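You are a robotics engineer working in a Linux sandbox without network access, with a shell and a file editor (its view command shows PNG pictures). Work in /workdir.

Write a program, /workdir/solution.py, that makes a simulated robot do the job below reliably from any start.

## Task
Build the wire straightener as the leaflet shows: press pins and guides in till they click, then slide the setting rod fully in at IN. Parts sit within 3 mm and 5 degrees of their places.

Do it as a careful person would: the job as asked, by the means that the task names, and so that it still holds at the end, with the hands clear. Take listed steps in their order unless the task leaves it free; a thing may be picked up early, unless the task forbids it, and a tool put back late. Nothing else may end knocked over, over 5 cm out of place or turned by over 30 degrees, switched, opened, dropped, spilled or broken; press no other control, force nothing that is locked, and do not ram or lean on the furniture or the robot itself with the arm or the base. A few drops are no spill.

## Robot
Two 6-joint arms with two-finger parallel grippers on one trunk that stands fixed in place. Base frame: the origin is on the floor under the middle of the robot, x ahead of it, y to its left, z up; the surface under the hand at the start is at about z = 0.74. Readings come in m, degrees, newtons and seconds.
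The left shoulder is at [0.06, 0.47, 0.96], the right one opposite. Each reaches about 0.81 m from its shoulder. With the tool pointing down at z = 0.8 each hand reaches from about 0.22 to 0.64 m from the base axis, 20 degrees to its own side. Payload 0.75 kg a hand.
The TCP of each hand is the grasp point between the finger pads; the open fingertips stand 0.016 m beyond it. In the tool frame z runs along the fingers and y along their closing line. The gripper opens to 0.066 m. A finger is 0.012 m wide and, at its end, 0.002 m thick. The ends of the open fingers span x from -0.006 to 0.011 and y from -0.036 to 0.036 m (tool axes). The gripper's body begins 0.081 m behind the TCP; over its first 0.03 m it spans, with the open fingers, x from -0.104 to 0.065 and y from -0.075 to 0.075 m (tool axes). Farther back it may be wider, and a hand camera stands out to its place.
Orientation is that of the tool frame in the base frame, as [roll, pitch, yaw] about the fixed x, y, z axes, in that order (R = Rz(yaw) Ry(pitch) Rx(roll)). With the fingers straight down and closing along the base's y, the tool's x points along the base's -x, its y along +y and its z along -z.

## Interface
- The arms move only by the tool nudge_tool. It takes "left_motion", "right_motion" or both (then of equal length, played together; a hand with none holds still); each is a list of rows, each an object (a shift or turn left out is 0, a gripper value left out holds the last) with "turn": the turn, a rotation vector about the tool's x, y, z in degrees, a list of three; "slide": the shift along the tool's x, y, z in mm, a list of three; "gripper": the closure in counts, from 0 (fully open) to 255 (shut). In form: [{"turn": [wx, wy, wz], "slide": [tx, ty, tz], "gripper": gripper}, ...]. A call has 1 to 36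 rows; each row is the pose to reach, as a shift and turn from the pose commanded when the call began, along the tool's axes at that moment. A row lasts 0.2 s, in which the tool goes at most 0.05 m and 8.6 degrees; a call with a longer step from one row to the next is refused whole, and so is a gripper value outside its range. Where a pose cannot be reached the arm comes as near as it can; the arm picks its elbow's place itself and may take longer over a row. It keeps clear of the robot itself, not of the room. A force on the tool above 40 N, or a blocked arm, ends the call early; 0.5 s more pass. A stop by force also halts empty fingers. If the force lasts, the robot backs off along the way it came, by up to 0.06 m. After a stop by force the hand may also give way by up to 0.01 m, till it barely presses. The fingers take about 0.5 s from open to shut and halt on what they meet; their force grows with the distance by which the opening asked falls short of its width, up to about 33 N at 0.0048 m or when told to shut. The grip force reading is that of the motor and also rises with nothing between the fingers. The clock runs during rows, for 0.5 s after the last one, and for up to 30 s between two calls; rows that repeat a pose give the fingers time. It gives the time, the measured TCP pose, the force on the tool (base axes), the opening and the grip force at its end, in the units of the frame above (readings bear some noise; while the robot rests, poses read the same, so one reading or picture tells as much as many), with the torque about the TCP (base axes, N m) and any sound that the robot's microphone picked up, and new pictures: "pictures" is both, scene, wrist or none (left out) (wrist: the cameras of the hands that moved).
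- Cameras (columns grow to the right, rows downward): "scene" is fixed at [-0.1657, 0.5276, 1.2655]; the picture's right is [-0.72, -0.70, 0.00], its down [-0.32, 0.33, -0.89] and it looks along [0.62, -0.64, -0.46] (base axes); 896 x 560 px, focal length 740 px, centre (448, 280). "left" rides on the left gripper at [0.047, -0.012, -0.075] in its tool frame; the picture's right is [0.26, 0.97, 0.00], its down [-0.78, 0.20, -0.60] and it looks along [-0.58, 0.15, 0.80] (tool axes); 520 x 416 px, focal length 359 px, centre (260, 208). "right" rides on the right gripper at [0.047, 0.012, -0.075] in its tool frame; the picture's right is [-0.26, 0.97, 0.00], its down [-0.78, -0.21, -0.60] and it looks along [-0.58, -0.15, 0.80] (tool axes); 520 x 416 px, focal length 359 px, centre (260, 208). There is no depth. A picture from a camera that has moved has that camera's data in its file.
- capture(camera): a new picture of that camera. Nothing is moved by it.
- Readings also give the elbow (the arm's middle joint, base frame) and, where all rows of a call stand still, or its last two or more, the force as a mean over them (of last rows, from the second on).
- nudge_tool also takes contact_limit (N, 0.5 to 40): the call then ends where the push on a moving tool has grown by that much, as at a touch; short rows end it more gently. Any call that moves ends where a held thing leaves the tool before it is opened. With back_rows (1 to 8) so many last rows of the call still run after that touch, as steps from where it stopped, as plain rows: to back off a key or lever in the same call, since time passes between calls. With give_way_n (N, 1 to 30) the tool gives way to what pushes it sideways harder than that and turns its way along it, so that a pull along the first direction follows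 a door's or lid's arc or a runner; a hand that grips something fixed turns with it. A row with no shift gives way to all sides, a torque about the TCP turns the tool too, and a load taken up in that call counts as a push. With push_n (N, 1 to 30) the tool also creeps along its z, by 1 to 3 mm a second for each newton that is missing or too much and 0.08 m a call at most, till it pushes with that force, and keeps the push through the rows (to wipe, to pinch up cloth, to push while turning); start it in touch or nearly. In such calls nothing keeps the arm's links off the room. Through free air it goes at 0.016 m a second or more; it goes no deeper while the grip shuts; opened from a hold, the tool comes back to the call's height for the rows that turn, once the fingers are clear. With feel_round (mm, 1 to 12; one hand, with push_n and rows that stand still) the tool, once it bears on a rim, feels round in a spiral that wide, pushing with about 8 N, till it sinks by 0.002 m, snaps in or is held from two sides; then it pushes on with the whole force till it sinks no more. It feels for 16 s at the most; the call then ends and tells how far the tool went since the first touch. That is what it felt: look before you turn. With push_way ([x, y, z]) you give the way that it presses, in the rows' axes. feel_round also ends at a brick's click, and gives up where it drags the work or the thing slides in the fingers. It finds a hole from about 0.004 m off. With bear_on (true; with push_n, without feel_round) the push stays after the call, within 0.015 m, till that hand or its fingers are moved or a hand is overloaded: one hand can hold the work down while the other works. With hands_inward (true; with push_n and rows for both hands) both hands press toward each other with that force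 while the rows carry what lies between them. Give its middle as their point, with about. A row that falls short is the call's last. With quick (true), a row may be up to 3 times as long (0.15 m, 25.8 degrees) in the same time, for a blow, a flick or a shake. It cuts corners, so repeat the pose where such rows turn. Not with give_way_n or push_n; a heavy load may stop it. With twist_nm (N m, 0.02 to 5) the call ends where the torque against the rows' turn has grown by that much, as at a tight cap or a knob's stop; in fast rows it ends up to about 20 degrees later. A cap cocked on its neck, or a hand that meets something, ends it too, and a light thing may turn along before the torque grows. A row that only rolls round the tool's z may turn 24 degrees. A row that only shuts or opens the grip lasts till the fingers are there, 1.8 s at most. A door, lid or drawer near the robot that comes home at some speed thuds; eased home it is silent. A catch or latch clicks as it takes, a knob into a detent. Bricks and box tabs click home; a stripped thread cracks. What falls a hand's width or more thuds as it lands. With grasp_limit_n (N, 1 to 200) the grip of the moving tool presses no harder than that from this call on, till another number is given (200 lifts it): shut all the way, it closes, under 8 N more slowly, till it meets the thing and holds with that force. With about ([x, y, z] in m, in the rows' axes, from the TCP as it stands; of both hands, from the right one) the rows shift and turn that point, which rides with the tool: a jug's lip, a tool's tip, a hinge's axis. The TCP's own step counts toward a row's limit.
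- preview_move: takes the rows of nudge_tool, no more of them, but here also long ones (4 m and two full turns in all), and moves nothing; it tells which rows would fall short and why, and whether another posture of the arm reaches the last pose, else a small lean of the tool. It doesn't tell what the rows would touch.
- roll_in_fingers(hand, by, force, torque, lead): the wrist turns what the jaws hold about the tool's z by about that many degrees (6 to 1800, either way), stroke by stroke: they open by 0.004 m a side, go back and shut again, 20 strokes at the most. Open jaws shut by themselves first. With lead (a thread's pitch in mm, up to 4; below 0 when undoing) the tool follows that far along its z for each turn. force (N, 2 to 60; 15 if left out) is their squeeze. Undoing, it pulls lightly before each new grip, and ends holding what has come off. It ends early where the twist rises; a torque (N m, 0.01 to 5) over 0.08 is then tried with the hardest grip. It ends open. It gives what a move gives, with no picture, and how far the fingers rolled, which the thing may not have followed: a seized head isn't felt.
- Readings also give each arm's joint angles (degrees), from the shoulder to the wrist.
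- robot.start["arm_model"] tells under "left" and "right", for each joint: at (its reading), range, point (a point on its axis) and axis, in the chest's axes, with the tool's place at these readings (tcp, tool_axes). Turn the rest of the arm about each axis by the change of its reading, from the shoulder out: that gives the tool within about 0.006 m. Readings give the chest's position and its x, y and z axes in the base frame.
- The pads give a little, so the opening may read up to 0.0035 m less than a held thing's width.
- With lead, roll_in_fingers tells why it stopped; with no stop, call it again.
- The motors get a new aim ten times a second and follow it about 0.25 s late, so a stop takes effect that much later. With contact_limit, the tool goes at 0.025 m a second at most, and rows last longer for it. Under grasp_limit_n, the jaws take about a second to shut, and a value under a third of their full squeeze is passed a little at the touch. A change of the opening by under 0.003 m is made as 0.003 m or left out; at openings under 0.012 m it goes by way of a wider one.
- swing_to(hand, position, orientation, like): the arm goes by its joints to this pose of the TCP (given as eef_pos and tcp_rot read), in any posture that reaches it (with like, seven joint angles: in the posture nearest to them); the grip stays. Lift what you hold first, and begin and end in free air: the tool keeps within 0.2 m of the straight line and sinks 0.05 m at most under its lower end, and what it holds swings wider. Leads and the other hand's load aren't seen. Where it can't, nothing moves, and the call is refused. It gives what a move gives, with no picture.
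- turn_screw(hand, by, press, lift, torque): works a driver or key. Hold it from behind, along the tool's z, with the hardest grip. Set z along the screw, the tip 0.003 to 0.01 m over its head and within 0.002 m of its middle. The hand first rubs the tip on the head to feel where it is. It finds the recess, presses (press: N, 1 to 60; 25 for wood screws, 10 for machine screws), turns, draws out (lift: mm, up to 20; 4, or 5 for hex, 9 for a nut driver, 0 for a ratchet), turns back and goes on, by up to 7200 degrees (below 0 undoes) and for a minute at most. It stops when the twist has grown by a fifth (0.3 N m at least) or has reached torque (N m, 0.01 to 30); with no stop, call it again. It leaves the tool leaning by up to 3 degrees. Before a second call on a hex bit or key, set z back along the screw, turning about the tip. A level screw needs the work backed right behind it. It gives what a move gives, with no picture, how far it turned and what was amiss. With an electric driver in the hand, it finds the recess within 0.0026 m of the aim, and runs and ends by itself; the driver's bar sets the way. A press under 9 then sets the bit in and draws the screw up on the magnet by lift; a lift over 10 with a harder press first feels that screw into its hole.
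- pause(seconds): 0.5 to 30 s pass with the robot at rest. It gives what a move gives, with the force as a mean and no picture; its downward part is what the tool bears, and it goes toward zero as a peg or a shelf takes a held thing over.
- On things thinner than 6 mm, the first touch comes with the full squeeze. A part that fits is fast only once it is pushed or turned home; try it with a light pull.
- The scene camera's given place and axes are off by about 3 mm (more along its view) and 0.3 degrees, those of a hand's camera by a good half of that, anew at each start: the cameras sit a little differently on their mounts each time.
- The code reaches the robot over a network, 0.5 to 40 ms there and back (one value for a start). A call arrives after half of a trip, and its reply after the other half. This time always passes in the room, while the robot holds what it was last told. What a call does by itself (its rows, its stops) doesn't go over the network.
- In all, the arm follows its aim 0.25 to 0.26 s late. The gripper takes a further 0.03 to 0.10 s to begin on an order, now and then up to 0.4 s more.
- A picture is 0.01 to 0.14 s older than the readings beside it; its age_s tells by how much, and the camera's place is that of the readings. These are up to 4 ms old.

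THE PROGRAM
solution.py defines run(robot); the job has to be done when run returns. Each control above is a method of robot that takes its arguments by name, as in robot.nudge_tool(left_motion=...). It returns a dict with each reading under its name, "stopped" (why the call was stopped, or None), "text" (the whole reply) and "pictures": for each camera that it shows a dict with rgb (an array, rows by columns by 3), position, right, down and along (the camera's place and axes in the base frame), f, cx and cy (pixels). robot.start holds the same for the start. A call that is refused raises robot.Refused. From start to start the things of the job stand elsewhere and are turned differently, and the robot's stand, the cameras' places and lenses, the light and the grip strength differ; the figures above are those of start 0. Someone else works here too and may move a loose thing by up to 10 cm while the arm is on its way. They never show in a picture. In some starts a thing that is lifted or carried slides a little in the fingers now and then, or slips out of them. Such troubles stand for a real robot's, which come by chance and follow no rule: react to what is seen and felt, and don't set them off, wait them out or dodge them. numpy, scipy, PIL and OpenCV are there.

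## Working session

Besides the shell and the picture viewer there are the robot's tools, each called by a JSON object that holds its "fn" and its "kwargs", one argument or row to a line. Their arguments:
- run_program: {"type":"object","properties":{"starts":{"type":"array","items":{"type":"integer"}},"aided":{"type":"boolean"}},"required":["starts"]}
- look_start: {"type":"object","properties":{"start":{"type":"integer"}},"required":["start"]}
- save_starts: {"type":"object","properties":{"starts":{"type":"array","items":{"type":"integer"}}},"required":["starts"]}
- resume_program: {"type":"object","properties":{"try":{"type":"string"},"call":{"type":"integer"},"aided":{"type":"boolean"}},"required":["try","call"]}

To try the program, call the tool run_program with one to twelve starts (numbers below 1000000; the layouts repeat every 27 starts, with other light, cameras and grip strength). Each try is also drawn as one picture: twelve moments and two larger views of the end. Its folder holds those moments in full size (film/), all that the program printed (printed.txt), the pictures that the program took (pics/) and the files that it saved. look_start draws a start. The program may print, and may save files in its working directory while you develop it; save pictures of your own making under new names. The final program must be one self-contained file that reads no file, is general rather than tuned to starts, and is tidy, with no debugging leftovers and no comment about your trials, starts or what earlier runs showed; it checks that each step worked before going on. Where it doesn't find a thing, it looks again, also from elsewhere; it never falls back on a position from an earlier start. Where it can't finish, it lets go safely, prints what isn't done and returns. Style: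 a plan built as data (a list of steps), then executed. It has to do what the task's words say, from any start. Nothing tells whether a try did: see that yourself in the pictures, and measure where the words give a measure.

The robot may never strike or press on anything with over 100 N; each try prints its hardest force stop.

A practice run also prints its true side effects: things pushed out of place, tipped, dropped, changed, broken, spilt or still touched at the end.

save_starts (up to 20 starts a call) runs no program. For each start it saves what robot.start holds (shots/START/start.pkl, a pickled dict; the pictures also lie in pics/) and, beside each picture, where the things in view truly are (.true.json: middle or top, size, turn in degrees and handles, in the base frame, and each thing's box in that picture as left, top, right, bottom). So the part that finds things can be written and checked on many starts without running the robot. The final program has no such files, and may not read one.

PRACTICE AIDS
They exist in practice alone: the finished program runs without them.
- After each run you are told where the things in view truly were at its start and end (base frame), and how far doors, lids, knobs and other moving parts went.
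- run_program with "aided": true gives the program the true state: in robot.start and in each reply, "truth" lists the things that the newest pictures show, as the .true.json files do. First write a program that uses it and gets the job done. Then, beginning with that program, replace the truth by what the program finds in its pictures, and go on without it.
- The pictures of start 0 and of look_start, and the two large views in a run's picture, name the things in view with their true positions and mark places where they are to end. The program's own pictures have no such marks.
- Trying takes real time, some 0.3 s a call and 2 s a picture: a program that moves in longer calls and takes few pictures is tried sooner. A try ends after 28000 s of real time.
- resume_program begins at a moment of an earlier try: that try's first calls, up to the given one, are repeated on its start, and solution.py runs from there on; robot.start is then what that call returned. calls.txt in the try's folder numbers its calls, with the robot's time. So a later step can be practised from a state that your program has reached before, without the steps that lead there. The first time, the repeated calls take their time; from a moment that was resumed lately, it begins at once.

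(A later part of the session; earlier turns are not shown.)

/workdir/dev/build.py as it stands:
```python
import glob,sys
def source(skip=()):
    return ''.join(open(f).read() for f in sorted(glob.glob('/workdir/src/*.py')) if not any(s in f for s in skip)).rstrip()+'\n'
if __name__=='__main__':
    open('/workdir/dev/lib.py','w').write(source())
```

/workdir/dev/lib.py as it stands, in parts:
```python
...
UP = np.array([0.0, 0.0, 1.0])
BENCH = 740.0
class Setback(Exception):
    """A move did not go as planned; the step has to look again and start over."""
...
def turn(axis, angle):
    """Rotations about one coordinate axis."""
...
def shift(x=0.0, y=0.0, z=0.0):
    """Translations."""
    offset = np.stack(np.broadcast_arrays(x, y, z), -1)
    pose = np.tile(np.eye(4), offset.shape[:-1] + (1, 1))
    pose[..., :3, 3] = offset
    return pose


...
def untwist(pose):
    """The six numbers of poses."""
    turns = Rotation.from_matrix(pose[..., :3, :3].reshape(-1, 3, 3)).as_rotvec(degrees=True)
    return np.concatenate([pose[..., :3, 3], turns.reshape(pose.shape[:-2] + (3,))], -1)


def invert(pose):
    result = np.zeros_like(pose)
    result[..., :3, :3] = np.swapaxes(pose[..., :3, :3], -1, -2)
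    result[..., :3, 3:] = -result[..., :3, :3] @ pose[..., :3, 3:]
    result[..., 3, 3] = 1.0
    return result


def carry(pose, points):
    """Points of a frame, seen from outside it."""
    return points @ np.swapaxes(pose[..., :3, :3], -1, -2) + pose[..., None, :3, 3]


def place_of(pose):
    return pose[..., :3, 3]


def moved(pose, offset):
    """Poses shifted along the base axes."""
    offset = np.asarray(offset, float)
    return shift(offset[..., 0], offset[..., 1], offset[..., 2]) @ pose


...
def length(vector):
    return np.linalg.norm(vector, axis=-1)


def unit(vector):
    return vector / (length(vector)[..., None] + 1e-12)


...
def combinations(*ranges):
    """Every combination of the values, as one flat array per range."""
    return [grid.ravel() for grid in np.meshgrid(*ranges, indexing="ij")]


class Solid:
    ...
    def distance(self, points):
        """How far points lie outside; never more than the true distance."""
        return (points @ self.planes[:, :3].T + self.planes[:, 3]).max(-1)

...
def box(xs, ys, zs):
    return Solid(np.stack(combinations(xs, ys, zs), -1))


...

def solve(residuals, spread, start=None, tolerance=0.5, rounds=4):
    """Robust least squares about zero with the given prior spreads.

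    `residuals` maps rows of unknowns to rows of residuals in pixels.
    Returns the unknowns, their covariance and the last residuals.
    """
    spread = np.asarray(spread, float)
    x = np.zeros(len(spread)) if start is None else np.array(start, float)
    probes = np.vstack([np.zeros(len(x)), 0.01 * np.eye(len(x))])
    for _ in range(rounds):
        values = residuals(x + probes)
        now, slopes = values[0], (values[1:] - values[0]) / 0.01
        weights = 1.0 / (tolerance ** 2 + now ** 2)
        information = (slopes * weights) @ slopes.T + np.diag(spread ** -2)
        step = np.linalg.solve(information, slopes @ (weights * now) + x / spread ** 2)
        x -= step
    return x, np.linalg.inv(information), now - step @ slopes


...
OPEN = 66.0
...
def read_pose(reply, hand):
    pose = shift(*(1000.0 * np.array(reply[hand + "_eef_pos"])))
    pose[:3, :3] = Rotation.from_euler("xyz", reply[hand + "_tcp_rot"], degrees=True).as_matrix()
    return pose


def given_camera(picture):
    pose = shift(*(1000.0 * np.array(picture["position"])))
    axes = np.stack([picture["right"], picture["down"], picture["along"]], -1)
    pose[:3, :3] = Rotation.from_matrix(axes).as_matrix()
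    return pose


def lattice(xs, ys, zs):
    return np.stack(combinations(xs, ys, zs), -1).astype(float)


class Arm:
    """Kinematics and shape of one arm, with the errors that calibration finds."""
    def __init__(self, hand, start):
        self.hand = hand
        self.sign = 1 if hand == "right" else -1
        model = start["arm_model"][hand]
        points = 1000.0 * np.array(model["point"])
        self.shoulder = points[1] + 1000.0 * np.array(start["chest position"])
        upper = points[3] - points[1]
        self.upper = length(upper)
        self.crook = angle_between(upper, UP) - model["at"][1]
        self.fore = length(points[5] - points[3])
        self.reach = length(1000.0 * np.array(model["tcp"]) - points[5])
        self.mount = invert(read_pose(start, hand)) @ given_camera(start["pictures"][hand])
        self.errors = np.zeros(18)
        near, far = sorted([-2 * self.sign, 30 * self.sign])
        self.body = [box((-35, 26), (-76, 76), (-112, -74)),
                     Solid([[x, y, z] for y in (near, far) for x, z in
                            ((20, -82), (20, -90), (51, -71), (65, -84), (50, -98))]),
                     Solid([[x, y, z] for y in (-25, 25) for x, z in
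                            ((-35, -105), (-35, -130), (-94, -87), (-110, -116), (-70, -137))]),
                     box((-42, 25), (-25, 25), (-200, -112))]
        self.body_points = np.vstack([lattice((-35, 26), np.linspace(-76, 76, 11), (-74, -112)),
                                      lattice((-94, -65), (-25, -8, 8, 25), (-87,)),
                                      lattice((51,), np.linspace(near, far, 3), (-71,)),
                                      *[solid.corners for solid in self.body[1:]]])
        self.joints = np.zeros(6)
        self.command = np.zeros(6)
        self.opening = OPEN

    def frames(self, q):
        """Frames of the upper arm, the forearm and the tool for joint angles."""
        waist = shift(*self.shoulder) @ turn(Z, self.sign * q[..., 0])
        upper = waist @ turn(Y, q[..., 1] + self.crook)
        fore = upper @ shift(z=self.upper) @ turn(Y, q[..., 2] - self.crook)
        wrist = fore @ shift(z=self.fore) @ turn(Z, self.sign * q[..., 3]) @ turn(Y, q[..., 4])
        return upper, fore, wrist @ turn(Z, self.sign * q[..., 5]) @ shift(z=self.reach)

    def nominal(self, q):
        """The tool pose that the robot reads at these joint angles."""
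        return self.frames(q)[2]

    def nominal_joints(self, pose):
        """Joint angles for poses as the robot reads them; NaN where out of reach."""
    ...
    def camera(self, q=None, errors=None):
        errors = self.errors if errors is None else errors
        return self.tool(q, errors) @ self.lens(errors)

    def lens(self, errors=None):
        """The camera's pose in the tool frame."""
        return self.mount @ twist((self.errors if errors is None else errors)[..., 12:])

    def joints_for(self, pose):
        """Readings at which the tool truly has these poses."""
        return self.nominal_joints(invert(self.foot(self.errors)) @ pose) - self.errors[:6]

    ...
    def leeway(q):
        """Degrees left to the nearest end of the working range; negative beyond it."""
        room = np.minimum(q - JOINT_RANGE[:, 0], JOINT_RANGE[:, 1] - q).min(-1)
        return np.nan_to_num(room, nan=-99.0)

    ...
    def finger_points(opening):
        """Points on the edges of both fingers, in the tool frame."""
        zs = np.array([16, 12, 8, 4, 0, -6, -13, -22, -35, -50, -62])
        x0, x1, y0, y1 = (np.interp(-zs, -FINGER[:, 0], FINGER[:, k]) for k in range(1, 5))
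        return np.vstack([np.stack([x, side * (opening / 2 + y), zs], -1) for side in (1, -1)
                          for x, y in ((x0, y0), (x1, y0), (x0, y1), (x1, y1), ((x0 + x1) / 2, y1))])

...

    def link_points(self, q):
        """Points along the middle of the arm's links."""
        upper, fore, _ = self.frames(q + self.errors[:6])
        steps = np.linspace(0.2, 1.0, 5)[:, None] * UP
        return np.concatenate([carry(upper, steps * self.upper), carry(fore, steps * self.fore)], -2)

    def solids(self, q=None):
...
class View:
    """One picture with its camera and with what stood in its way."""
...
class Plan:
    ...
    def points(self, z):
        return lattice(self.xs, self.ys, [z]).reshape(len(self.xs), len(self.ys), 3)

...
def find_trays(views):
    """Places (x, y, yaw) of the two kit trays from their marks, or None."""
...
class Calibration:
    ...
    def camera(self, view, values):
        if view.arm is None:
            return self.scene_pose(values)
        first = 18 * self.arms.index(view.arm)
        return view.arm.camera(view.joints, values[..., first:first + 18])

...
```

```bash
cd /workdir/src; python3 - <<'E'
s=open('a_geometry.py').read()
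s=s.replace('''def solve(residuals''','''class Shape:
    """Solids that move together, with points on their surface."""

    def __init__(self, points, solids):
        self.points, self.solids = points, solids
        self.centre = (points.min(0) + points.max(0)) / 2
        self.radius = length(points - self.centre).max()

    def gaps(self, poses, obstacles, enough=30.0):
        """The least gap to the obstacles at each pose; exact only between zero and `enough`."""
        gaps = np.full(len(poses), enough)
        middles = carry(poses, self.centre[None])[:, 0]
        for obstacle in obstacles:
            near = np.flatnonzero((obstacle.distance(middles) < self.radius + gaps) & (gaps > -3))
            if near.size:
                gap = obstacle.distance(carry(poses[near], self.points)).min(-1)
                if obstacle.radius < 100:
                    close = gap < 20
                    corners = carry(invert(poses[near[close]]), obstacle.corners)
                    for solid in self.solids:
                        gap[close] = np.minimum(gap[close], solid.distance(corners).min(-1))
                gaps[near] = np.minimum(gaps[near], gap)
        return gaps


def solve(residuals''')
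open('a_geometry.py','w').write(s)
s=open('b_arm.py').read()
s=s.replace('''        self.body_points = np.vstack([lattice((-35, 26), np.linspace(-76, 76, 11), (-74, -112)),
                                      lattice((-94, -65), (-25, -8, 8, 25), (-87,)),
                                      lattice((51,), np.linspace(near, far, 3), (-71,)),
                                      *[solid.corners for solid in self.body[1:]]])
''','''        self.body_shape = Shape(np.vstack([lattice((-35, 26), np.linspace(-76, 76, 9), (-74, -112)),
                                           lattice((-94, -65), (-25, -8, 8, 25), (-87,)),
                                           lattice((51,), np.linspace(near, far, 3), (-71,)),
                                           *[solid.corners for solid in self.body[1:3]]]), self.body[:3])
''')
s=s.replace('''    def link_points(self, q):
        """Points along the middle of the arm's links."""
        upper, fore, _ = self.frames(q + self.errors[:6])
        steps = np.linspace(0.2, 1.0, 5)[:, None] * UP
        return np.concatenate([carry(upper, steps * self.upper), carry(fore, steps * self.fore)], -2)
''','''    def gaps(self, poses, opening, obstacles):
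        """The least gap between the hand and the obstacles at each tool pose."""
        fingers = Shape(self.finger_points(opening), self.fingers(opening))
        return np.minimum(fingers.gaps(poses, obstacles), self.body_shape.gaps(poses, obstacles) - 2.0)

    def can_take(self, q, leeway=0.0):
        """Which postures lie within the joints' ranges and keep the hand off the forearm."""
        fine = self.leeway(q) >= leeway
        _, fore, tool = self.frames(q[fine])
        corners = carry(invert(fore) @ tool, self.body[2].corners)
        fine[fine] = ((length(corners[..., :2]) > 50) | (corners[..., Z] > self.fore + 20)).all(-1)
        return fine
''')
open('b_arm.py','w').write(s)
E
cat > f_motion.py <<'E'


# ------------------------------------------------------------------ motion

REST = np.array([0.0, 1.0, 0.35, 0.0, 0.1, 0.0])       # a joint rests this far past its command
DRAG = np.array([0.13, 0.8, 0.35, 0.22, 0.22, 0.25])   # and trails by this much when it moves
STIFFNESS = np.array([1.4, 1.4, 1.9, 0.6, 0.6, 0.15])  # N m per degree
ROW_SHIFT, ROW_TURN, CALL_ROWS = 48.0, 8.3, 36


def strides(poses):
    """The share of the longest allowed row that each step between poses takes."""
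    steps = untwist(invert(poses[:-1]) @ poses[1:])
    return np.maximum(length(steps[:, :3]) / ROW_SHIFT, length(steps[:, 3:]) / ROW_TURN)


def resampled(path, places):
    """Postures at fractional places along a list of postures."""
    return np.stack([np.interp(places, np.arange(len(path)), column) for column in np.transpose(path)], -1)


def densely(path, count=12):
    return resampled(path, np.linspace(0, len(path) - 1, count * (len(path) - 1) + 1))


class Rig:
    """The robot's controls, driven by joint angles with their sag and friction allowed for."""

    def __init__(self, robot):
        self.robot = robot
        self.arms = [Arm(hand, robot.start) for hand in ("left", "right")]
        self.heard = ""
        self.note(robot.start)

    def note(self, reply):
        self.reply = reply
        for arm in self.arms:
            arm.joints = arm.nominal_joints(read_pose(reply, arm.hand))
            arm.opening = 1000.0 * reply[arm.hand + "_gripper_width"]
        return reply

    def swing(self, arm, q):
        """Goes through free air to a posture, which also makes the command known again."""
        arm.command = q - REST
        pose = arm.nominal(arm.command)
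        angles = Rotation.from_matrix(pose[:3, :3]).as_euler("xyz", degrees=True)
        self.note(self.robot.swing_to(
            hand=arm.hand, position=(place_of(pose) / 1000.0).tolist(), orientation=angles.tolist(),
            like=np.insert(arm.command, 2, 0.0).tolist()))

    def play(self, arm, commands, opening=None, picture=False, **options):
        """Sends joint commands, one to a row."""
        for first in range(0, len(commands), CALL_ROWS):
            chunk = commands[first:first + CALL_ROWS]
            steps = untwist(invert(arm.nominal(arm.command)) @ arm.nominal(chunk))
            rows = [{"slide": step[:3].tolist(), "turn": step[3:].tolist()} for step in steps]
            if opening is not None:
                for row in rows:
                    row["gripper"] = int(round(255 * np.clip(1 - opening / OPEN, 0, 1)))
            last = first + CALL_ROWS >= len(commands)
            reply = self.note(self.robot.nudge_tool(
                pictures="wrist" if picture and last else "none", **{arm.hand + "_motion": rows}, **options))
            arm.command = chunk[-1].copy()
            if reply["stopped"]:
                raise Setback(reply["stopped"])
        return reply

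    def steer(self, arm, commands, pace=1.0, rests=0, **options):
        """Plays a way of joint commands, starting and ending gently."""
        way = densely(np.vstack([arm.command, commands]), 8)
        along = np.concatenate([[0], np.cumsum(strides(arm.nominal(way)) + 1e-6)])
        count = int(np.ceil(along[-1] / (0.95 * pace) + 0.8))
        speeds = np.minimum(1.0, 0.6 * np.minimum(np.arange(count) + 1, count - np.arange(count)))
        places = np.interp(np.cumsum(speeds) / speeds.sum() * along[-1], along, np.arange(len(way)))
        return self.play(arm, resampled(way, np.append(places, [len(way)] * rests)), **options)

    def follow(self, arm, path, **options):
        """Moves along a list of postures."""
        way = densely(np.vstack([arm.joints, path]), 4)
        direction = np.clip(np.diff(way, axis=0) * 4 / 0.3, -1, 1)
        return self.steer(arm, way[1:] - REST + DRAG * direction, **options)

    def hold(self, arm, rows=1, **options):
        return self.play(arm, np.tile(arm.command, (rows, 1)), **options)

    def hand_view(self, arm, reply=None):
        """The picture of a hand's camera, from a reply or taken anew."""
        reply = reply or self.robot.capture(camera=arm.hand)
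        return self.framed(View(reply["pictures"][arm.hand], arm.camera(), arm))

    def scene_view(self, pose, reply=None):
        reply = reply or self.robot.capture(camera="scene")
        return self.framed(View(reply["pictures"]["scene"], pose))

    def framed(self, view):
        for arm in self.arms:
            solids = arm.solids()
            view.blockers += solids[:4] if arm is view.arm else solids
        return view
E
cat > g_survey.py <<'E'


# ------------------------------------------------------------------ ways and viewpoints

CRUISE = BENCH + 50.0
PARKED = np.array([8.0, -8.0, 108.0, 0.0, 80.0, 0.0])


def raised(arm, q, lift):
    """The posture with the tool higher and a little nearer to the shoulder."""
    pose = arm.tool(q)
    inward = unit((arm.shoulder - place_of(pose)) * [1, 1, 0])
    return arm.joints_for(moved(pose, lift * (UP + 0.3 * inward)))


def route(arm, goal, obstacles, opening, load=None):
    """Postures that lead to the goal through free air, or None."""
    def gaps(postures):
        poses = arm.tool(postures)
        gap = arm.gaps(poses, opening, obstacles)
        return gap if load is None else np.minimum(gap, load.gaps(poses, obstacles))

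    first, last = np.minimum(gaps(np.array([arm.joints, goal])), 15.0) - 1.0
    middle = (arm.joints + goal) / 2
    for lift in (0, 25, 60, 100, 150):
        for bent in (False, True):
            ends = [raised(arm, q, lift) for q in (arm.joints, goal)]
            path = np.array([ends[0], *([raised(arm, middle, 1.5 * lift + 30)] if bent else []), ends[1], goal])
            if (arm.leeway(path[:-1]) > -4).all():
                way = densely(np.vstack([arm.joints, path]))
                poses = arm.tool(way)
                travelled = np.concatenate([[0], np.cumsum(strides(poses))]) * ROW_SHIFT
                needed = np.minimum(14.0, np.minimum(first + 0.15 * travelled,
                                                     last + 0.15 * (travelled[-1] - travelled)))
                if (gaps(way) >= needed).all() and arm.can_take(way, -5.0).all():
                    return path if lift or bent else path[-1:]
    return None


def viewpoints(arm, target, distance, obstacles, elevations=(45, 60, 75)):
    """Postures from which the hand's camera looks at a point."""
    azimuth, elevation, roll = combinations(np.arange(0, 360, 20), elevations, np.arange(0, 360, 20))
    cameras = shift(*target) @ turn(Z, azimuth) @ turn(Y, 90 + elevation) @ turn(Z, roll) @ shift(z=-distance)
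    tools = cameras @ invert(arm.lens())
    q = arm.joints_for(tools)
    fine = arm.can_take(q, 4.0)
    fine[fine] = arm.gaps(tools[fine], OPEN, obstacles) > 12.0
    return q[fine]
E
cd ..; python3 dev/build.py; cat > dev/s1.py <<'E'
from lib import *
import pickle,time
np.set_printoptions(linewidth=200,suppress=True,precision=1)
def rough(mid):
    x,y=mid
    return [box((0,1200),(-1200,1200),(600,CRUISE+30)), box((x+190,1200),(-1200,1200),(700,1050)), box((x-110,1200),(-1200,y-330),(700,880))]
def survey_plan(arm,mid,obst):
    x,y=mid; s=-arm.sign; out=[]; q0=PARKED; seen=[]
    for dx,dy in ((-110,250),(10,270),(130,240),(140,110),(130,-10),(20,60),(10,170),(-110,120),(-110,-10),(30,-80)):
        t=np.array([x+dx,y+s*dy,BENCH+10]); q=viewpoints(arm,t,260,obst)
        if not len(q): continue
        cam=arm.camera(q); score=2.0*-cam[:,2,2]-abs(q-q0).max(1)/120
        if seen: score+=np.min([np.minimum(length(q[:,3:]-p[3:]),70) for p in seen],0)/60
        q0=q[score.argmax()]; seen.append(q0)
    return seen
if __name__=='__main__':
  for s in (9,7,20):
    st=pickle.load(open(f'/workdir/shots/{s}/start.pkl','rb'))
    arms=[Arm(h,st) for h in('left','right')]
    p=st['pictures']['scene']; v=View(p,given_camera(p)); tr=find_trays([v]); mid=tr[:,:2].mean(0); obst=rough(mid)
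    for a in arms:
        t=time.time(); a.joints=PARKED; print(s,a.hand,place_of(a.tool()))
        for q in survey_plan(a,mid,obst)+[PARKED]:
            r=route(a,q,obst,66); a.joints=q
            print(q,place_of(a.tool(q)),'%.0f'%np.degrees(np.arcsin(-a.camera(q)[2,2])),None if r is None else len(r))
        print(time.time()-t)
E
cd dev; python3 s1.py
```

```text
9 left [ 369.7  426.5 1013.7]
[ 27.5  12.  107.5  20.1  76.7  12.8] [323.6 257.2 911.8] 75 1
[ 41.4  37.8  70.3 -28.3  99.3 -36.3] [445.4 255.  912.5] 75 1
[ 38.2  31.2  87.4 -60.1  50.8 -88.2] [570.4 239.4 914. ] 75 1
[  32.8   45.3   54.5  -16.    49.1 -140.4] [633.1 150.6 912. ] 75 1
[  50.2   58.2   35.4  -40.6   58.1 -117.4] [582.   15.8 913.5] 75 1
[ 47.3  48.3  46.  -24.6  82.7 -92.6] [510.  103.4 911.4] 75 1
[ 54.8  51.8  49.  -44.2 103.3 -68.5] [456.9 143.  914. ] 75 1
[ 47.6  46.8  49.9 -11.1 110.2 -62.3] [401.7 148.9 912.3] 75 1
[ 44.2  53.1  40.9  19.2 106.  -26. ] [379.5  71.1 894.8] 60 1
[39.6 39.8 83.9 92.  35.1 36.5] [469.1 -17.2 899. ] 60 1
[  8.  -8. 108.   0.  80.   0.] [ 369.7  426.5 1013.7] 53 1
0.1439063549041748
9 right [ 369.6 -426.5 1013.7]
[ 26.   10.8 109.   19.5  76.9  11.5] [ 322.1 -269.7  913.3] 75 1
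[ 40.3  36.3  72.5 -28.8  98.2 -36.7] [ 447.  -266.3  915.1] 75 1
[ 37.3  30.2  88.6 -60.4  49.8 -88.3] [ 571.6 -247.6  916.5] 75 1
[  31.9   44.2   56.1  -15.4   48.4 -141.3] [ 634.2 -158.8  914.5] 75 1
[  43.3   43.7   64.8  -22.7   22.2 -163.5] [581.2 -19.6 916.6] 75 1
[  55.    28.9   89.6  -54.5   32.6 -133.9] [463.6 -45.9 915.8] 75 1
[  38.5   48.7   44.8  -23.8   92.6 -108.6] [ 536.1 -194.5  913.3] 75 1
[ 68.6  44.8  62.7 -43.2 101.3 -74.6] [352.6 -91.  916.5] 75 1
[  69.3   17.6  121.7 -106.2   36.3  -34.9] [333.3 -67.6 900.2] 60 1
[  60.1   36.7   89.4 -114.3   20.4  -85.9] [432.7  51.1 900.5] 60 1
[  8.  -8. 108.   0.  80.   0.] [ 369.6 -426.5 1013.7] 53 1
0.16547560691833496
7 left [ 369.7  426.6 1013.5]
[ 13.6   3.1 119.    6.5  79.1   7.2] [306.1 387.7 911.9] 75 1
[ -5.8   0.7 128.9  54.4  40.4  44.5] [432.3 402.1 913. ] 75 1
[  9.   19.8  98.9  22.   30.8 103.6] [573.3 349.9 912.5] 75 1
[ 33.7  39.9  65.6 -18.1  52.2 149.9] [590.6 175.  894.2] 60 1
[ 35.4  29.1  87.6  -2.2  19.6 147.5] [554.  122.7 913.5] 75 1
[21.4 49.7 46.  32.  96.1 81.3] [513.1 179.7 913. ] 75 1
[ 18.5  46.2  52.7  16.  111.4  40.1] [474.9 277.7 913. ] 75 1
[ 62.1  15.8 111.8 -39.9  83.2 -42.6] [314.1 262.2 914.4] 75 1
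[ 65.3   2.4 133.3 -81.9  35.2 -69.4] [324.  168.7 914.6] 75 1
[  44.8   28.7   84.2  -28.    41.2 -118.4] [505.6 115.4 913. ] 75 1
[  8.  -8. 108.   0.  80.   0.] [ 369.7  426.6 1013.5] 53 1
0.17371344566345215
7 right [ 369.7 -426.4 1013.6]
[41.2 23.7 90.6 28.2 77.3 23.6] [ 313.8 -125.1  913. ] 75 1
[ 23.   23.2 101.1  66.2  42.8  74.5] [ 481.6 -155.9  915.1] 75 1
[ 37.8  42.5  59.6   8.9  44.6 123.9] [560.3 -54.3 913.4] 75 1
[ 47.8  53.6  44.1 -12.   35.7 165.8] [561.5  46.7 914.7] 75 1
[ 53.7  61.   39.6  -4.4  19.7 143.9] [513.8 138.3 898.5] 60 1
[ 45.8  49.   51.1  21.6  39.8 154.2] [507.5  58.6 914.5] 75 1
[ 38.8  27.7  92.   48.8  22.4 118.3] [483.2 -56.7 914.9] 75 1
[57.6 38.6 63.6 22.6 65.4 83.2] [307.7  51.2 912.7] 75 1
[ 52.6  57.9  35.7  40.9  58.3 118.4] [385.9 139.4 914.9] 75 1
[50.7 59.9 45.4 65.4 23.  97.5] [479.1 153.3 899.6] 60 1
[  8.  -8. 108.   0.  80.   0.] [ 369.7 -426.4 1013.6] 53 1
0.14887046813964844
20 left [ 369.6  426.5 1013.6]
[40.2 26.1 86.8 27.8 78.9 23.4] [329.  122.4 912.3] 75 1
[ 23.9  22.1 104.   71.4  38.1  66.6] [482.6 154.7 914.3] 75 1
[ 35.5  40.1  66.   16.1  36.8 116. ] [569.1  66.6 913.2] 75 1
[ 46.7  58.3  35.2  -9.7  39.8 162.7] [577.8 -47.3 914.1] 75 1
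[42.4 63.5 38.4 59.4 25.7 92.9] [567.6 -94.8 898.9] 60 1
[44.3 54.3 41.2 38.  59.1 82.2] [463.  -71.  913.7] 75 1
[29.1 60.3 32.6 50.  91.1 60.9] [492.4  54.7 914.3] 75 1
[ 71.7  55.4  36.5 -20.6 106.6  -8.4] [286.1  -0.4 894.1] 60 1
[ 77.   50.8  52.5 -47.6  68.7 -62.7] [329.6 -87.3 895.7] 60 1
[  62.    61.    42.1  -54.4   23.9 -117. ] [ 470.1 -162.1  898.2] 60 1
[  8.  -8. 108.   0.  80.   0.] [ 369.6  426.5 1013.6] 53 1
0.1229550838470459
20 right [ 369.6 -426.5 1013.5]
[  7.9   3.5 118.3   8.9  78.6  -1.1] [ 317.5 -403.4  912.5] 75 1
[ -5.6   3.  125.7  53.7  40.8  45.6] [ 447.6 -402.6  913.9] 75 1
[  8.6  22.2  94.8  21.3  32.3 104.1] [ 589.  -350.5  913.4] 75 1
[ 33.8  32.   83.3 -28.2  33.6 159. ] [ 578.7 -185.2  895.7] 60 1
[ 34.2  31.2  83.9  -0.1  21.2 144.7] [ 569.6 -123.4  914.5] 75 1
[ 20.8  54.9  36.   32.3 100.5  83.3] [ 528.3 -179.9  913.7] 75 1
[ -1.2  45.   62.4  39.4 106.3  32.6] [ 505.  -357.7  915.7] 75 4
[ 59.8  21.7 103.6 -40.2  88.2 -48.6] [ 336.5 -251.   915.6] 75 1
[ 66.9   6.1 128.7 -79.3  40.4 -74.5] [ 332.  -157.   915.7] 75 1
[  43.3   30.5   80.9  -26.5   42.  -121.3] [ 521.4 -117.4  913.7] 75 1
[  8.  -8. 108.   0.  80.   0.] [ 369.6 -426.5 1013.5] 53 1
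0.18952393531799316
```

```bash
cd /workdir; cat > solution.py <<'E'
import sys; sys.path.insert(0,'/workdir/dev')
from s1 import *
def run(robot):
    rig=Rig(robot); st=robot.start; T=[st.get('truth')]
    v=rig.scene_view(given_camera(st['pictures']['scene']),st); tr=find_trays([v]); mid=tr[:,:2].mean(0); obst=rough(mid)
    log=[('scene',None,st['pictures']['scene'],[a.joints for a in rig.arms])]
    for a in rig.arms: log.append((a.hand,a.joints,st['pictures'][a.hand],[a.joints for a in rig.arms]))
    for a in rig.arms: rig.swing(a,PARKED)
    r=robot.capture(camera='scene'); log.append(('scene',None,r['pictures']['scene'],[a.joints for a in rig.arms])); T.append(r.get('truth'))
    for a in rig.arms:
        for q in survey_plan(a,mid,obst):
            p=route(a,q,obst,66)
            if p is None: continue
            r=rig.follow(a,p,rests=2,picture=True); T.append(r.get('truth'))
            log.append((a.hand,a.joints,r['pictures'][a.hand],[a.joints for a in rig.arms]))
        rig.follow(a,route(a,PARKED,obst,66))
    pickle.dump((st,log,T),open('survey.pkl','wb'))
E
```

```text
(no output)
```

{"fn": "run_program", "kwargs": {
  "starts": [0,1,4,7,8,10,16,20,25],
  "aided": true
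}}

```text
start 0: the program ran to its end; ended at 68 s after 25 calls; force stops 0; side effects: none; picture: runs/008_start0/film.png
truly, at the start (base frame, m): orange straightener bed middle [0.548, -0.02, 0.751], turned -1.0 degrees; long bronze bush middle [0.346, -0.147, 0.75], turned 4.0 degrees; white grooved roller middle [0.316, 0.092, 0.747], turned -154.0 degrees; long bronze bush middle [0.566, 0.197, 0.766], turned -163.0 degrees; white grooved roller middle [0.384, 0.281, 0.747], turned -119.0 degrees; long bronze bush middle [0.54, 0.111, 0.75], turned -98.0 degrees; white grooved roller middle [0.378, 0.198, 0.763], turned 83.0 degrees; long bronze bush middle [0.359, 0.097, 0.748], turned -2.0 degrees; white grooved roller middle [0.584, 0.088, 0.747], turned 86.0 degrees; long bronze bush middle [0.573, -0.092, 0.75], turned 128.0 degrees; white grooved roller middle [0.518, 0.213, 0.763], turned -71.0 degrees; red-handled setting rod middle [0.404, -0.005, 0.77], turned -177.0 degrees; steel axle pin middle [0.335, -0.104, 0.749], turned -87.0 degrees; steel axle pin middle [0.308, -0.212, 0.749], turned -178.0 degrees; steel axle pin middle [0.45, -0.164, 0.764], turned 50.0 degrees; steel axle pin middle [0.418, -0.311, 0.749], turned 28.0 degrees
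truly, at the end (base frame, m): orange straightener bed middle [0.548, -0.02, 0.751], turned -1.0 degrees; long bronze bush middle [0.346, -0.147, 0.75], turned 4.0 degrees; white grooved roller middle [0.316, 0.092, 0.747], turned -154.0 degrees; long bronze bush middle [0.566, 0.197, 0.766], turned -163.0 degrees; white grooved roller middle [0.384, 0.281, 0.747], turned -119.0 degrees; long bronze bush middle [0.54, 0.111, 0.75], turned -98.0 degrees; white grooved roller middle [0.378, 0.198, 0.763], turned 83.0 degrees; long bronze bush middle [0.359, 0.097, 0.748], turned -2.0 degrees; white grooved roller middle [0.584, 0.088, 0.747], turned 86.0 degrees; long bronze bush middle [0.573, -0.092, 0.75], turned 128.0 degrees; white grooved roller middle [0.518, 0.213, 0.763], turned -71.0 degrees; red-handled setting rod middle [0.404, -0.005, 0.77], turned -177.0 degrees; steel axle pin middle [0.335, -0.104, 0.749], turned -87.0 degrees; steel axle pin middle [0.308, -0.212, 0.749], turned -178.0 degrees; steel axle pin middle [0.45, -0.164, 0.764], turned 50.0 degrees; steel axle pin middle [0.418, -0.311, 0.749], turned 28.0 degrees

start 1: the program ran to its end; ended at 62 s after 25 calls; force stops 0; side effects: none; picture: runs/008_start1/film.png
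truly, at the start (base frame, m): orange straightener bed middle [0.543, -0.054, 0.751], turned -172.0 degrees; long bronze bush middle [0.451, 0.035, 0.75], turned -160.0 degrees; white grooved roller middle [0.639, 0.105, 0.763], turned -115.0 degrees; long bronze bush middle [0.64, 0.047, 0.75], turned 39.0 degrees; white grooved roller middle [0.544, 0.079, 0.763], turned -100.0 degrees; long bronze bush middle [0.694, 0.186, 0.75], turned -155.0 degrees; white grooved roller middle [0.335, -0.017, 0.747], turned -115.0 degrees; long bronze bush middle [0.441, 0.172, 0.766], turned -2.0 degrees; white grooved roller middle [0.537, 0.233, 0.747], turned 99.0 degrees; long bronze bush middle [0.61, 0.186, 0.766], turned 142.0 degrees; white grooved roller middle [0.308, 0.171, 0.747], turned 12.0 degrees; red-handled setting rod middle [0.396, -0.05, 0.77], turned -180.0 degrees; steel axle pin middle [0.309, -0.208, 0.749], turned -78.0 degrees; steel axle pin middle [0.409, -0.327, 0.749], turned 175.0 degrees; steel axle pin middle [0.444, -0.212, 0.764], turned 53.0 degrees; steel axle pin middle [0.591, -0.34, 0.749], turned 58.0 degrees
truly, at the end (base frame, m): orange straightener bed middle [0.543, -0.054, 0.751], turned -172.0 degrees; long bronze bush middle [0.451, 0.035, 0.75], turned -160.0 degrees; white grooved roller middle [0.639, 0.105, 0.763], turned -115.0 degrees; long bronze bush middle [0.64, 0.047, 0.75], turned 39.0 degrees; white grooved roller middle [0.544, 0.079, 0.763], turned -100.0 degrees; long bronze bush middle [0.694, 0.186, 0.75], turned -155.0 degrees; white grooved roller middle [0.335, -0.017, 0.747], turned -115.0 degrees; long bronze bush middle [0.441, 0.172, 0.766], turned -2.0 degrees; white grooved roller middle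 [0.537, 0.233, 0.747], turned 99.0 degrees; long bronze bush middle [0.61, 0.186, 0.766], turned 142.0 degrees; white grooved roller middle [0.308, 0.171, 0.747], turned 12.0 degrees; red-handled setting rod middle [0.396, -0.05, 0.77], turned -180.0 degrees; steel axle pin middle [0.309, -0.208, 0.749], turned -78.0 degrees; steel axle pin middle [0.409, -0.327, 0.749], turned 175.0 degrees; steel axle pin middle [0.444, -0.212, 0.764], turned 53.0 degrees; steel axle pin middle [0.591, -0.34, 0.749], turned 58.0 degrees

start 4: the program ran to its end; ended at 68 s after 25 calls; force stops 0; side effects: none; picture: runs/008_start4/film.png
truly, at the start (base frame, m): orange straightener bed middle [0.551, -0.079, 0.751], turned 26.0 degrees; long bronze bush middle [0.642, 0.232, 0.75], turned 123.0 degrees; white grooved roller middle [0.519, 0.21, 0.757], turned -171.0 degrees; long bronze bush middle [0.473, 0.022, 0.75], turned 17.0 degrees; white grooved roller middle [0.529, 0.051, 0.747], turned 120.0 degrees; long bronze bush middle [0.584, -0.22, 0.766], turned 97.0 degrees; white grooved roller middle [0.585, 0.072, 0.763], turned -10.0 degrees; long bronze bush middle [0.38, 0.115, 0.766], turned 171.0 degrees; white grooved roller middle [0.34, 0.062, 0.757], turned -72.0 degrees; long bronze bush middle [0.533, 0.119, 0.766], turned 61.0 degrees; white grooved roller middle [0.59, 0.198, 0.763], turned 40.0 degrees; red-handled setting rod middle [0.394, -0.058, 0.77], turned 178.0 degrees; steel axle pin middle [0.327, -0.288, 0.749], turned -92.0 degrees; steel axle pin middle [0.37, -0.377, 0.749], turned -48.0 degrees; steel axle pin middle [0.444, -0.212, 0.764], turned 53.0 degrees; steel axle pin middle [0.436, -0.341, 0.749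], turned 171.0 degrees
truly, at the end (base frame, m): orange straightener bed middle [0.551, -0.079, 0.751], turned 26.0 degrees; long bronze bush middle [0.642, 0.232, 0.75], turned 123.0 degrees; long bronze bush middle [0.473, 0.022, 0.75], turned 17.0 degrees; white grooved roller middle [0.529, 0.051, 0.747], turned 120.0 degrees; long bronze bush middle [0.584, -0.22, 0.766], turned 97.0 degrees; white grooved roller middle [0.59, 0.198, 0.763], turned 40.0 degrees; red-handled setting rod middle [0.394, -0.058, 0.77], turned 178.0 degrees; steel axle pin middle [0.327, -0.288, 0.749], turned -92.0 degrees; steel axle pin middle [0.37, -0.377, 0.749], turned -48.0 degrees; steel axle pin middle [0.444, -0.212, 0.764], turned 53.0 degrees; steel axle pin middle [0.436, -0.341, 0.749], turned 171.0 degrees; steel axle pin middle [0.506, -0.212, 0.764], turned -120.0 degrees; brass wire guide middle [0.494, -0.357, 0.746], turned 12.0 degrees; brass wire guide middle [0.633, -0.205, 0.746], turned -106.0 degrees; red timer cam middle [0.368, -0.438, 0.762], turned -101.0 degrees; white top bearing middle [0.43, -0.437, 0.756], turned 34.0 degrees

start 7: the program ran to its end; ended at 64 s after 25 calls; force stops 0; side effects: none; picture: runs/008_start7/film.png
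truly, at the start (base frame, m): orange straightener bed middle [0.552, 0.145, 0.751], turned -89.0 degrees; long bronze bush middle [0.482, 0.223, 0.75], turned 76.0 degrees; white grooved roller middle [0.617, 0.448, 0.747], turned 69.0 degrees; long bronze bush middle [0.319, 0.211, 0.75], turned 47.0 degrees; white grooved roller middle [0.642, 0.167, 0.747], turned 131.0 degrees; long bronze bush middle [0.492, 0.298, 0.766], turned -10.0 degrees; white grooved roller middle [0.298, 0.422, 0.757], turned -133.0 degrees; long bronze bush middle [0.697, 0.404, 0.75], turned -107.0 degrees; white grooved roller middle [0.45, 0.063, 0.747], turned 98.0 degrees; long bronze bush middle [0.592, 0.272, 0.748], turned 8.0 degrees; white grooved roller middle [0.627, 0.389, 0.757], turned -88.0 degrees; red-handled setting rod middle [0.382, 0.163, 0.77], turned 174.0 degrees; steel axle pin middle [0.323, 0.023, 0.749], turned 18.0 degrees; steel axle pin middle [0.384, -0.137, 0.749], turned 0.0 degrees; steel axle pin middle [0.444, -0.012, 0.764], turned 53.0 degrees; steel axle pin middle [0.568, -0.15, 0.749], turned 173.0 degrees
truly, at the end (base frame, m): orange straightener bed middle [0.552, 0.145, 0.751], turned -89.0 degrees; white grooved roller middle [0.617, 0.448, 0.747], turned 69.0 degrees; long bronze bush middle [0.319, 0.211, 0.75], turned 47.0 degrees; white grooved roller middle [0.642, 0.167, 0.747], turned 131.0 degrees; white grooved roller middle [0.298, 0.422, 0.757], turned -133.0 degrees; long bronze bush middle [0.697, 0.404, 0.75], turned -107.0 degrees; white grooved roller middle [0.45, 0.063, 0.747], turned 98.0 degrees; long bronze bush middle [0.592, 0.272, 0.748], turned 8.0 degrees; white grooved roller middle [0.627, 0.389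, 0.757], turned -88.0 degrees; red-handled setting rod middle [0.382, 0.163, 0.77], turned 174.0 degrees; steel axle pin middle [0.323, 0.023, 0.749], turned 18.0 degrees; steel axle pin middle [0.444, -0.012, 0.764], turned 53.0 degrees; steel axle pin middle [0.568, -0.15, 0.749], turned 173.0 degrees; brass wire guide middle [0.572, -0.026, 0.762], turned -138.0 degrees; aluminium bearing bridge middle [0.395, -0.455, 0.764], turned -90.0 degrees; grey kit board middle [0.395, -0.455, 0.75], turned -90.0 degrees

start 8: the program ran to its end; ended at 66 s after 25 calls; force stops 0; side effects: none; picture: runs/008_start8/film.png
truly, at the start (base frame, m): orange straightener bed middle [0.522, 0.008, 0.751], turned 107.0 degrees; long bronze bush middle [0.653, 0.229, 0.75], turned -29.0 degrees; white grooved roller middle [0.474, 0.158, 0.763], turned -59.0 degrees; long bronze bush middle [0.438, 0.292, 0.75], turned 135.0 degrees; white grooved roller middle [0.386, 0.269, 0.757], turned 0.0 degrees; long bronze bush middle [0.51, -0.122, 0.75], turned -38.0 degrees; white grooved roller middle [0.552, 0.245, 0.763], turned -111.0 degrees; long bronze bush middle [0.417, -0.018, 0.75], turned 155.0 degrees; white grooved roller middle [0.278, 0.082, 0.747], turned 70.0 degrees; long bronze bush middle [0.609, 0.047, 0.75], turned -165.0 degrees; white grooved roller middle [0.404, 0.054, 0.747], turned 23.0 degrees; red-handled setting rod middle [0.344, -0.007, 0.77], turned 180.0 degrees; steel axle pin middle [0.272, -0.129, 0.749], turned -97.0 degrees; steel axle pin middle [0.307, -0.297, 0.749], turned -171.0 degrees; steel axle pin middle [0.387, -0.121, 0.749], turned -170.0 degrees; steel axle pin middle [0.384, -0.29, 0.749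], turned 95.0 degrees
truly, at the end (base frame, m): orange straightener bed middle [0.522, 0.008, 0.751], turned 107.0 degrees; long bronze bush middle [0.653, 0.229, 0.75], turned -29.0 degrees; white grooved roller middle [0.474, 0.158, 0.763], turned -59.0 degrees; long bronze bush middle [0.438, 0.292, 0.75], turned 135.0 degrees; white grooved roller middle [0.386, 0.269, 0.757], turned 0.0 degrees; long bronze bush middle [0.51, -0.122, 0.75], turned -38.0 degrees; white grooved roller middle [0.552, 0.245, 0.763], turned -111.0 degrees; long bronze bush middle [0.417, -0.018, 0.75], turned 155.0 degrees; white grooved roller middle [0.278, 0.082, 0.747], turned 70.0 degrees; long bronze bush middle [0.609, 0.047, 0.75], turned -165.0 degrees; white grooved roller middle [0.404, 0.054, 0.747], turned 23.0 degrees; red-handled setting rod middle [0.344, -0.007, 0.77], turned 180.0 degrees; steel axle pin middle [0.272, -0.129, 0.749], turned -97.0 degrees; steel axle pin middle [0.307, -0.297, 0.749], turned -171.0 degrees; steel axle pin middle [0.387, -0.121, 0.749], turned -170.0 degrees; steel axle pin middle [0.384, -0.29, 0.749], turned 95.0 degrees

start 10: the program ran to its end; ended at 68 s after 25 calls; force stops 0; side effects: none; picture: runs/008_start10/film.png
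truly, at the start (base frame, m): orange straightener bed middle [0.587, 0.048, 0.751], turned -117.0 degrees; long bronze bush middle [0.472, 0.06, 0.75], turned -101.0 degrees; white grooved roller middle [0.343, 0.195, 0.763], turned 93.0 degrees; long bronze bush middle [0.555, 0.332, 0.75], turned -96.0 degrees; white grooved roller middle [0.319, 0.02, 0.747], turned 97.0 degrees; long bronze bush middle [0.506, 0.283, 0.766], turned 16.0 degrees; white grooved roller middle [0.635, 0.323, 0.747], turned -114.0 degrees; long bronze bush middle [0.574, 0.282, 0.766], turned 96.0 degrees; white grooved roller middle [0.312, 0.096, 0.747], turned 4.0 degrees; long bronze bush middle [0.617, 0.242, 0.766], turned -159.0 degrees; white grooved roller middle [0.473, 0.116, 0.747], turned -11.0 degrees; red-handled setting rod middle [0.391, 0.041, 0.77], turned -180.0 degrees; steel axle pin middle [0.329, -0.064, 0.749], turned 86.0 degrees; steel axle pin middle [0.408, -0.229, 0.764], turned -176.0 degrees; steel axle pin middle [0.464, -0.029, 0.749], turned -158.0 degrees; steel axle pin middle [0.469, -0.217, 0.764], turned -64.0 degrees
truly, at the end (base frame, m): orange straightener bed middle [0.587, 0.048, 0.751], turned -117.0 degrees; long bronze bush middle [0.472, 0.06, 0.75], turned -101.0 degrees; white grooved roller middle [0.343, 0.195, 0.763], turned 93.0 degrees; long bronze bush middle [0.555, 0.332, 0.75], turned -96.0 degrees; long bronze bush middle [0.506, 0.283, 0.766], turned 16.0 degrees; white grooved roller middle [0.635, 0.323, 0.747], turned -114.0 degrees; long bronze bush middle [0.574, 0.282, 0.766], turned 96.0 degrees; white grooved roller middle [0.312, 0.096, 0.747], turned 4.0 degrees; long bronze bush middle [0.617, 0.242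, 0.766], turned -159.0 degrees; white grooved roller middle [0.473, 0.116, 0.747], turned -11.0 degrees; red-handled setting rod middle [0.391, 0.041, 0.77], turned -180.0 degrees; steel axle pin middle [0.408, -0.229, 0.764], turned -176.0 degrees; steel axle pin middle [0.464, -0.029, 0.749], turned -158.0 degrees; steel axle pin middle [0.469, -0.217, 0.764], turned -64.0 degrees; steel axle pin middle [0.517, -0.14, 0.764], turned -109.0 degrees; brass wire guide middle [0.53, -0.205, 0.769], turned -80.0 degrees

start 16: the program ran to its end; ended at 69 s after 25 calls; force stops 0; side effects: none; picture: runs/008_start16/film.png
truly, at the start (base frame, m): orange straightener bed middle [0.542, -0.009, 0.751], turned -62.0 degrees; long bronze bush middle [0.319, 0.136, 0.75], turned -112.0 degrees; white grooved roller middle [0.429, 0.275, 0.747], turned -23.0 degrees; long bronze bush middle [0.304, -0.011, 0.75], turned 35.0 degrees; white grooved roller middle [0.43, 0.152, 0.763], turned -144.0 degrees; long bronze bush middle [0.351, 0.095, 0.748], turned -172.0 degrees; white grooved roller middle [0.546, 0.266, 0.755], turned -87.0 degrees; long bronze bush middle [0.671, 0.284, 0.75], turned 178.0 degrees; white grooved roller middle [0.651, 0.164, 0.757], turned 11.0 degrees; long bronze bush middle [0.554, 0.204, 0.766], turned 0.0 degrees; white grooved roller middle [0.354, 0.236, 0.763], turned 42.0 degrees; red-handled setting rod middle [0.394, -0.007, 0.77], turned 180.0 degrees; steel axle pin middle [0.338, -0.188, 0.749], turned -72.0 degrees; steel axle pin middle [0.414, -0.297, 0.749], turned -56.0 degrees; steel axle pin middle [0.444, -0.105, 0.749], turned 143.0 degrees; steel axle pin middle [0.444, -0.228, 0.764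], turned -75.0 degrees
truly, at the end (base frame, m): orange straightener bed middle [0.542, -0.009, 0.751], turned -62.0 degrees; long bronze bush middle [0.319, 0.136, 0.75], turned -112.0 degrees; white grooved roller middle [0.429, 0.275, 0.747], turned -23.0 degrees; long bronze bush middle [0.304, -0.011, 0.75], turned 35.0 degrees; long bronze bush middle [0.351, 0.095, 0.748], turned -172.0 degrees; white grooved roller middle [0.546, 0.266, 0.755], turned -87.0 degrees; long bronze bush middle [0.671, 0.284, 0.75], turned 178.0 degrees; white grooved roller middle [0.651, 0.164, 0.757], turned 11.0 degrees; white grooved roller middle [0.354, 0.236, 0.763], turned 42.0 degrees; red-handled setting rod middle [0.394, -0.007, 0.77], turned 180.0 degrees; steel axle pin middle [0.414, -0.297, 0.749], turned -56.0 degrees; steel axle pin middle [0.444, -0.105, 0.749], turned 143.0 degrees; steel axle pin middle [0.444, -0.228, 0.764], turned -75.0 degrees; steel axle pin middle [0.506, -0.162, 0.764], turned -120.0 degrees; brass wire guide middle [0.504, -0.275, 0.746], turned 129.0 degrees; brass wire guide middle [0.63, -0.158, 0.746], turned -92.0 degrees

start 20: the program ran to its end; ended at 69 s after 25 calls; force stops 0; side effects: none; picture: runs/008_start20/film.png
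truly, at the start (base frame, m): orange straightener bed middle [0.54, -0.155, 0.751], turned -90.0 degrees; long bronze bush middle [0.53, -0.039, 0.75], turned 74.0 degrees; white grooved roller middle [0.5, 0.127, 0.747], turned 3.0 degrees; long bronze bush middle [0.652, -0.087, 0.75], turned -130.0 degrees; white grooved roller middle [0.414, 0.129, 0.747], turned -131.0 degrees; long bronze bush middle [0.382, -0.027, 0.766], turned 3.0 degrees; white grooved roller middle [0.381, 0.069, 0.763], turned -79.0 degrees; long bronze bush middle [0.369, 0.008, 0.766], turned -34.0 degrees; white grooved roller middle [0.523, 0.053, 0.763], turned 117.0 degrees; long bronze bush middle [0.454, 0.013, 0.766], turned 164.0 degrees; white grooved roller middle [0.604, 0.097, 0.763], turned 7.0 degrees; red-handled setting rod middle [0.387, -0.157, 0.77], turned -174.0 degrees; steel axle pin middle [0.329, -0.225, 0.749], turned -88.0 degrees; steel axle pin middle [0.395, -0.448, 0.749], turned -119.0 degrees; steel axle pin middle [0.444, -0.312, 0.764], turned 53.0 degrees; steel axle pin middle [0.586, -0.445, 0.749], turned 79.0 degrees
truly, at the end (base frame, m): orange straightener bed middle [0.54, -0.155, 0.751], turned -90.0 degrees; long bronze bush middle [0.53, -0.039, 0.75], turned 74.0 degrees; white grooved roller middle [0.5, 0.127, 0.747], turned 3.0 degrees; long bronze bush middle [0.652, -0.087, 0.75], turned -130.0 degrees; white grooved roller middle [0.414, 0.129, 0.747], turned -131.0 degrees; long bronze bush middle [0.382, -0.027, 0.766], turned 3.0 degrees; white grooved roller middle [0.381, 0.069, 0.763], turned -79.0 degrees; long bronze bush middle [0.369, 0.008, 0.766], turned -34.0 degrees; white grooved roller middle [0.523, 0.053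, 0.763], turned 117.0 degrees; long bronze bush middle [0.454, 0.013, 0.766], turned 164.0 degrees; white grooved roller middle [0.604, 0.097, 0.763], turned 7.0 degrees; red-handled setting rod middle [0.387, -0.157, 0.77], turned -174.0 degrees; steel axle pin middle [0.329, -0.225, 0.749], turned -88.0 degrees; steel axle pin middle [0.395, -0.448, 0.749], turned -119.0 degrees; steel axle pin middle [0.444, -0.312, 0.764], turned 53.0 degrees; steel axle pin middle [0.586, -0.445, 0.749], turned 79.0 degrees

start 25: the program ran to its end; ended at 66 s after 25 calls; force stops 0; side effects: none; picture: runs/008_start25/film.png
truly, at the start (base frame, m): orange straightener bed middle [0.551, 0.039, 0.751], turned -80.0 degrees; long bronze bush middle [0.314, 0.097, 0.75], turned 81.0 degrees; white grooved roller middle [0.348, 0.151, 0.755], turned -120.0 degrees; long bronze bush middle [0.466, 0.165, 0.766], turned -164.0 degrees; white grooved roller middle [0.652, 0.112, 0.747], turned 3.0 degrees; long bronze bush middle [0.499, -0.114, 0.75], turned 2.0 degrees; white grooved roller middle [0.311, 0.319, 0.747], turned -69.0 degrees; long bronze bush middle [0.63, -0.047, 0.75], turned 68.0 degrees; white grooved roller middle [0.342, 0.242, 0.757], turned 121.0 degrees; long bronze bush middle [0.685, 0.311, 0.75], turned -125.0 degrees; white grooved roller middle [0.436, 0.227, 0.763], turned -28.0 degrees; red-handled setting rod middle [0.394, 0.043, 0.77], turned 180.0 degrees; steel axle pin middle [0.32, -0.06, 0.749], turned 119.0 degrees; steel axle pin middle [0.328, -0.19, 0.749], turned -99.0 degrees; steel axle pin middle [0.475, -0.156, 0.764], turned 46.0 degrees; steel axle pin middle [0.467, -0.221, 0.764], turned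 -82.0 degrees
truly, at the end (base frame, m): orange straightener bed middle [0.551, 0.039, 0.751], turned -80.0 degrees; long bronze bush middle [0.314, 0.097, 0.75], turned 81.0 degrees; white grooved roller middle [0.348, 0.151, 0.755], turned -120.0 degrees; long bronze bush middle [0.466, 0.165, 0.766], turned -164.0 degrees; long bronze bush middle [0.499, -0.114, 0.75], turned 2.0 degrees; white grooved roller middle [0.311, 0.319, 0.747], turned -69.0 degrees; long bronze bush middle [0.63, -0.047, 0.75], turned 68.0 degrees; white grooved roller middle [0.342, 0.242, 0.757], turned 121.0 degrees; long bronze bush middle [0.685, 0.311, 0.75], turned -125.0 degrees; white grooved roller middle [0.436, 0.227, 0.763], turned -28.0 degrees; red-handled setting rod middle [0.394, 0.043, 0.77], turned 180.0 degrees; steel axle pin middle [0.32, -0.06, 0.749], turned 119.0 degrees; steel axle pin middle [0.328, -0.19, 0.749], turned -99.0 degrees; steel axle pin middle [0.475, -0.156, 0.764], turned 46.0 degrees; steel axle pin middle [0.467, -0.221, 0.764], turned -82.0 degrees; steel axle pin middle [0.46, -0.028, 0.749], turned 122.0 degrees
```

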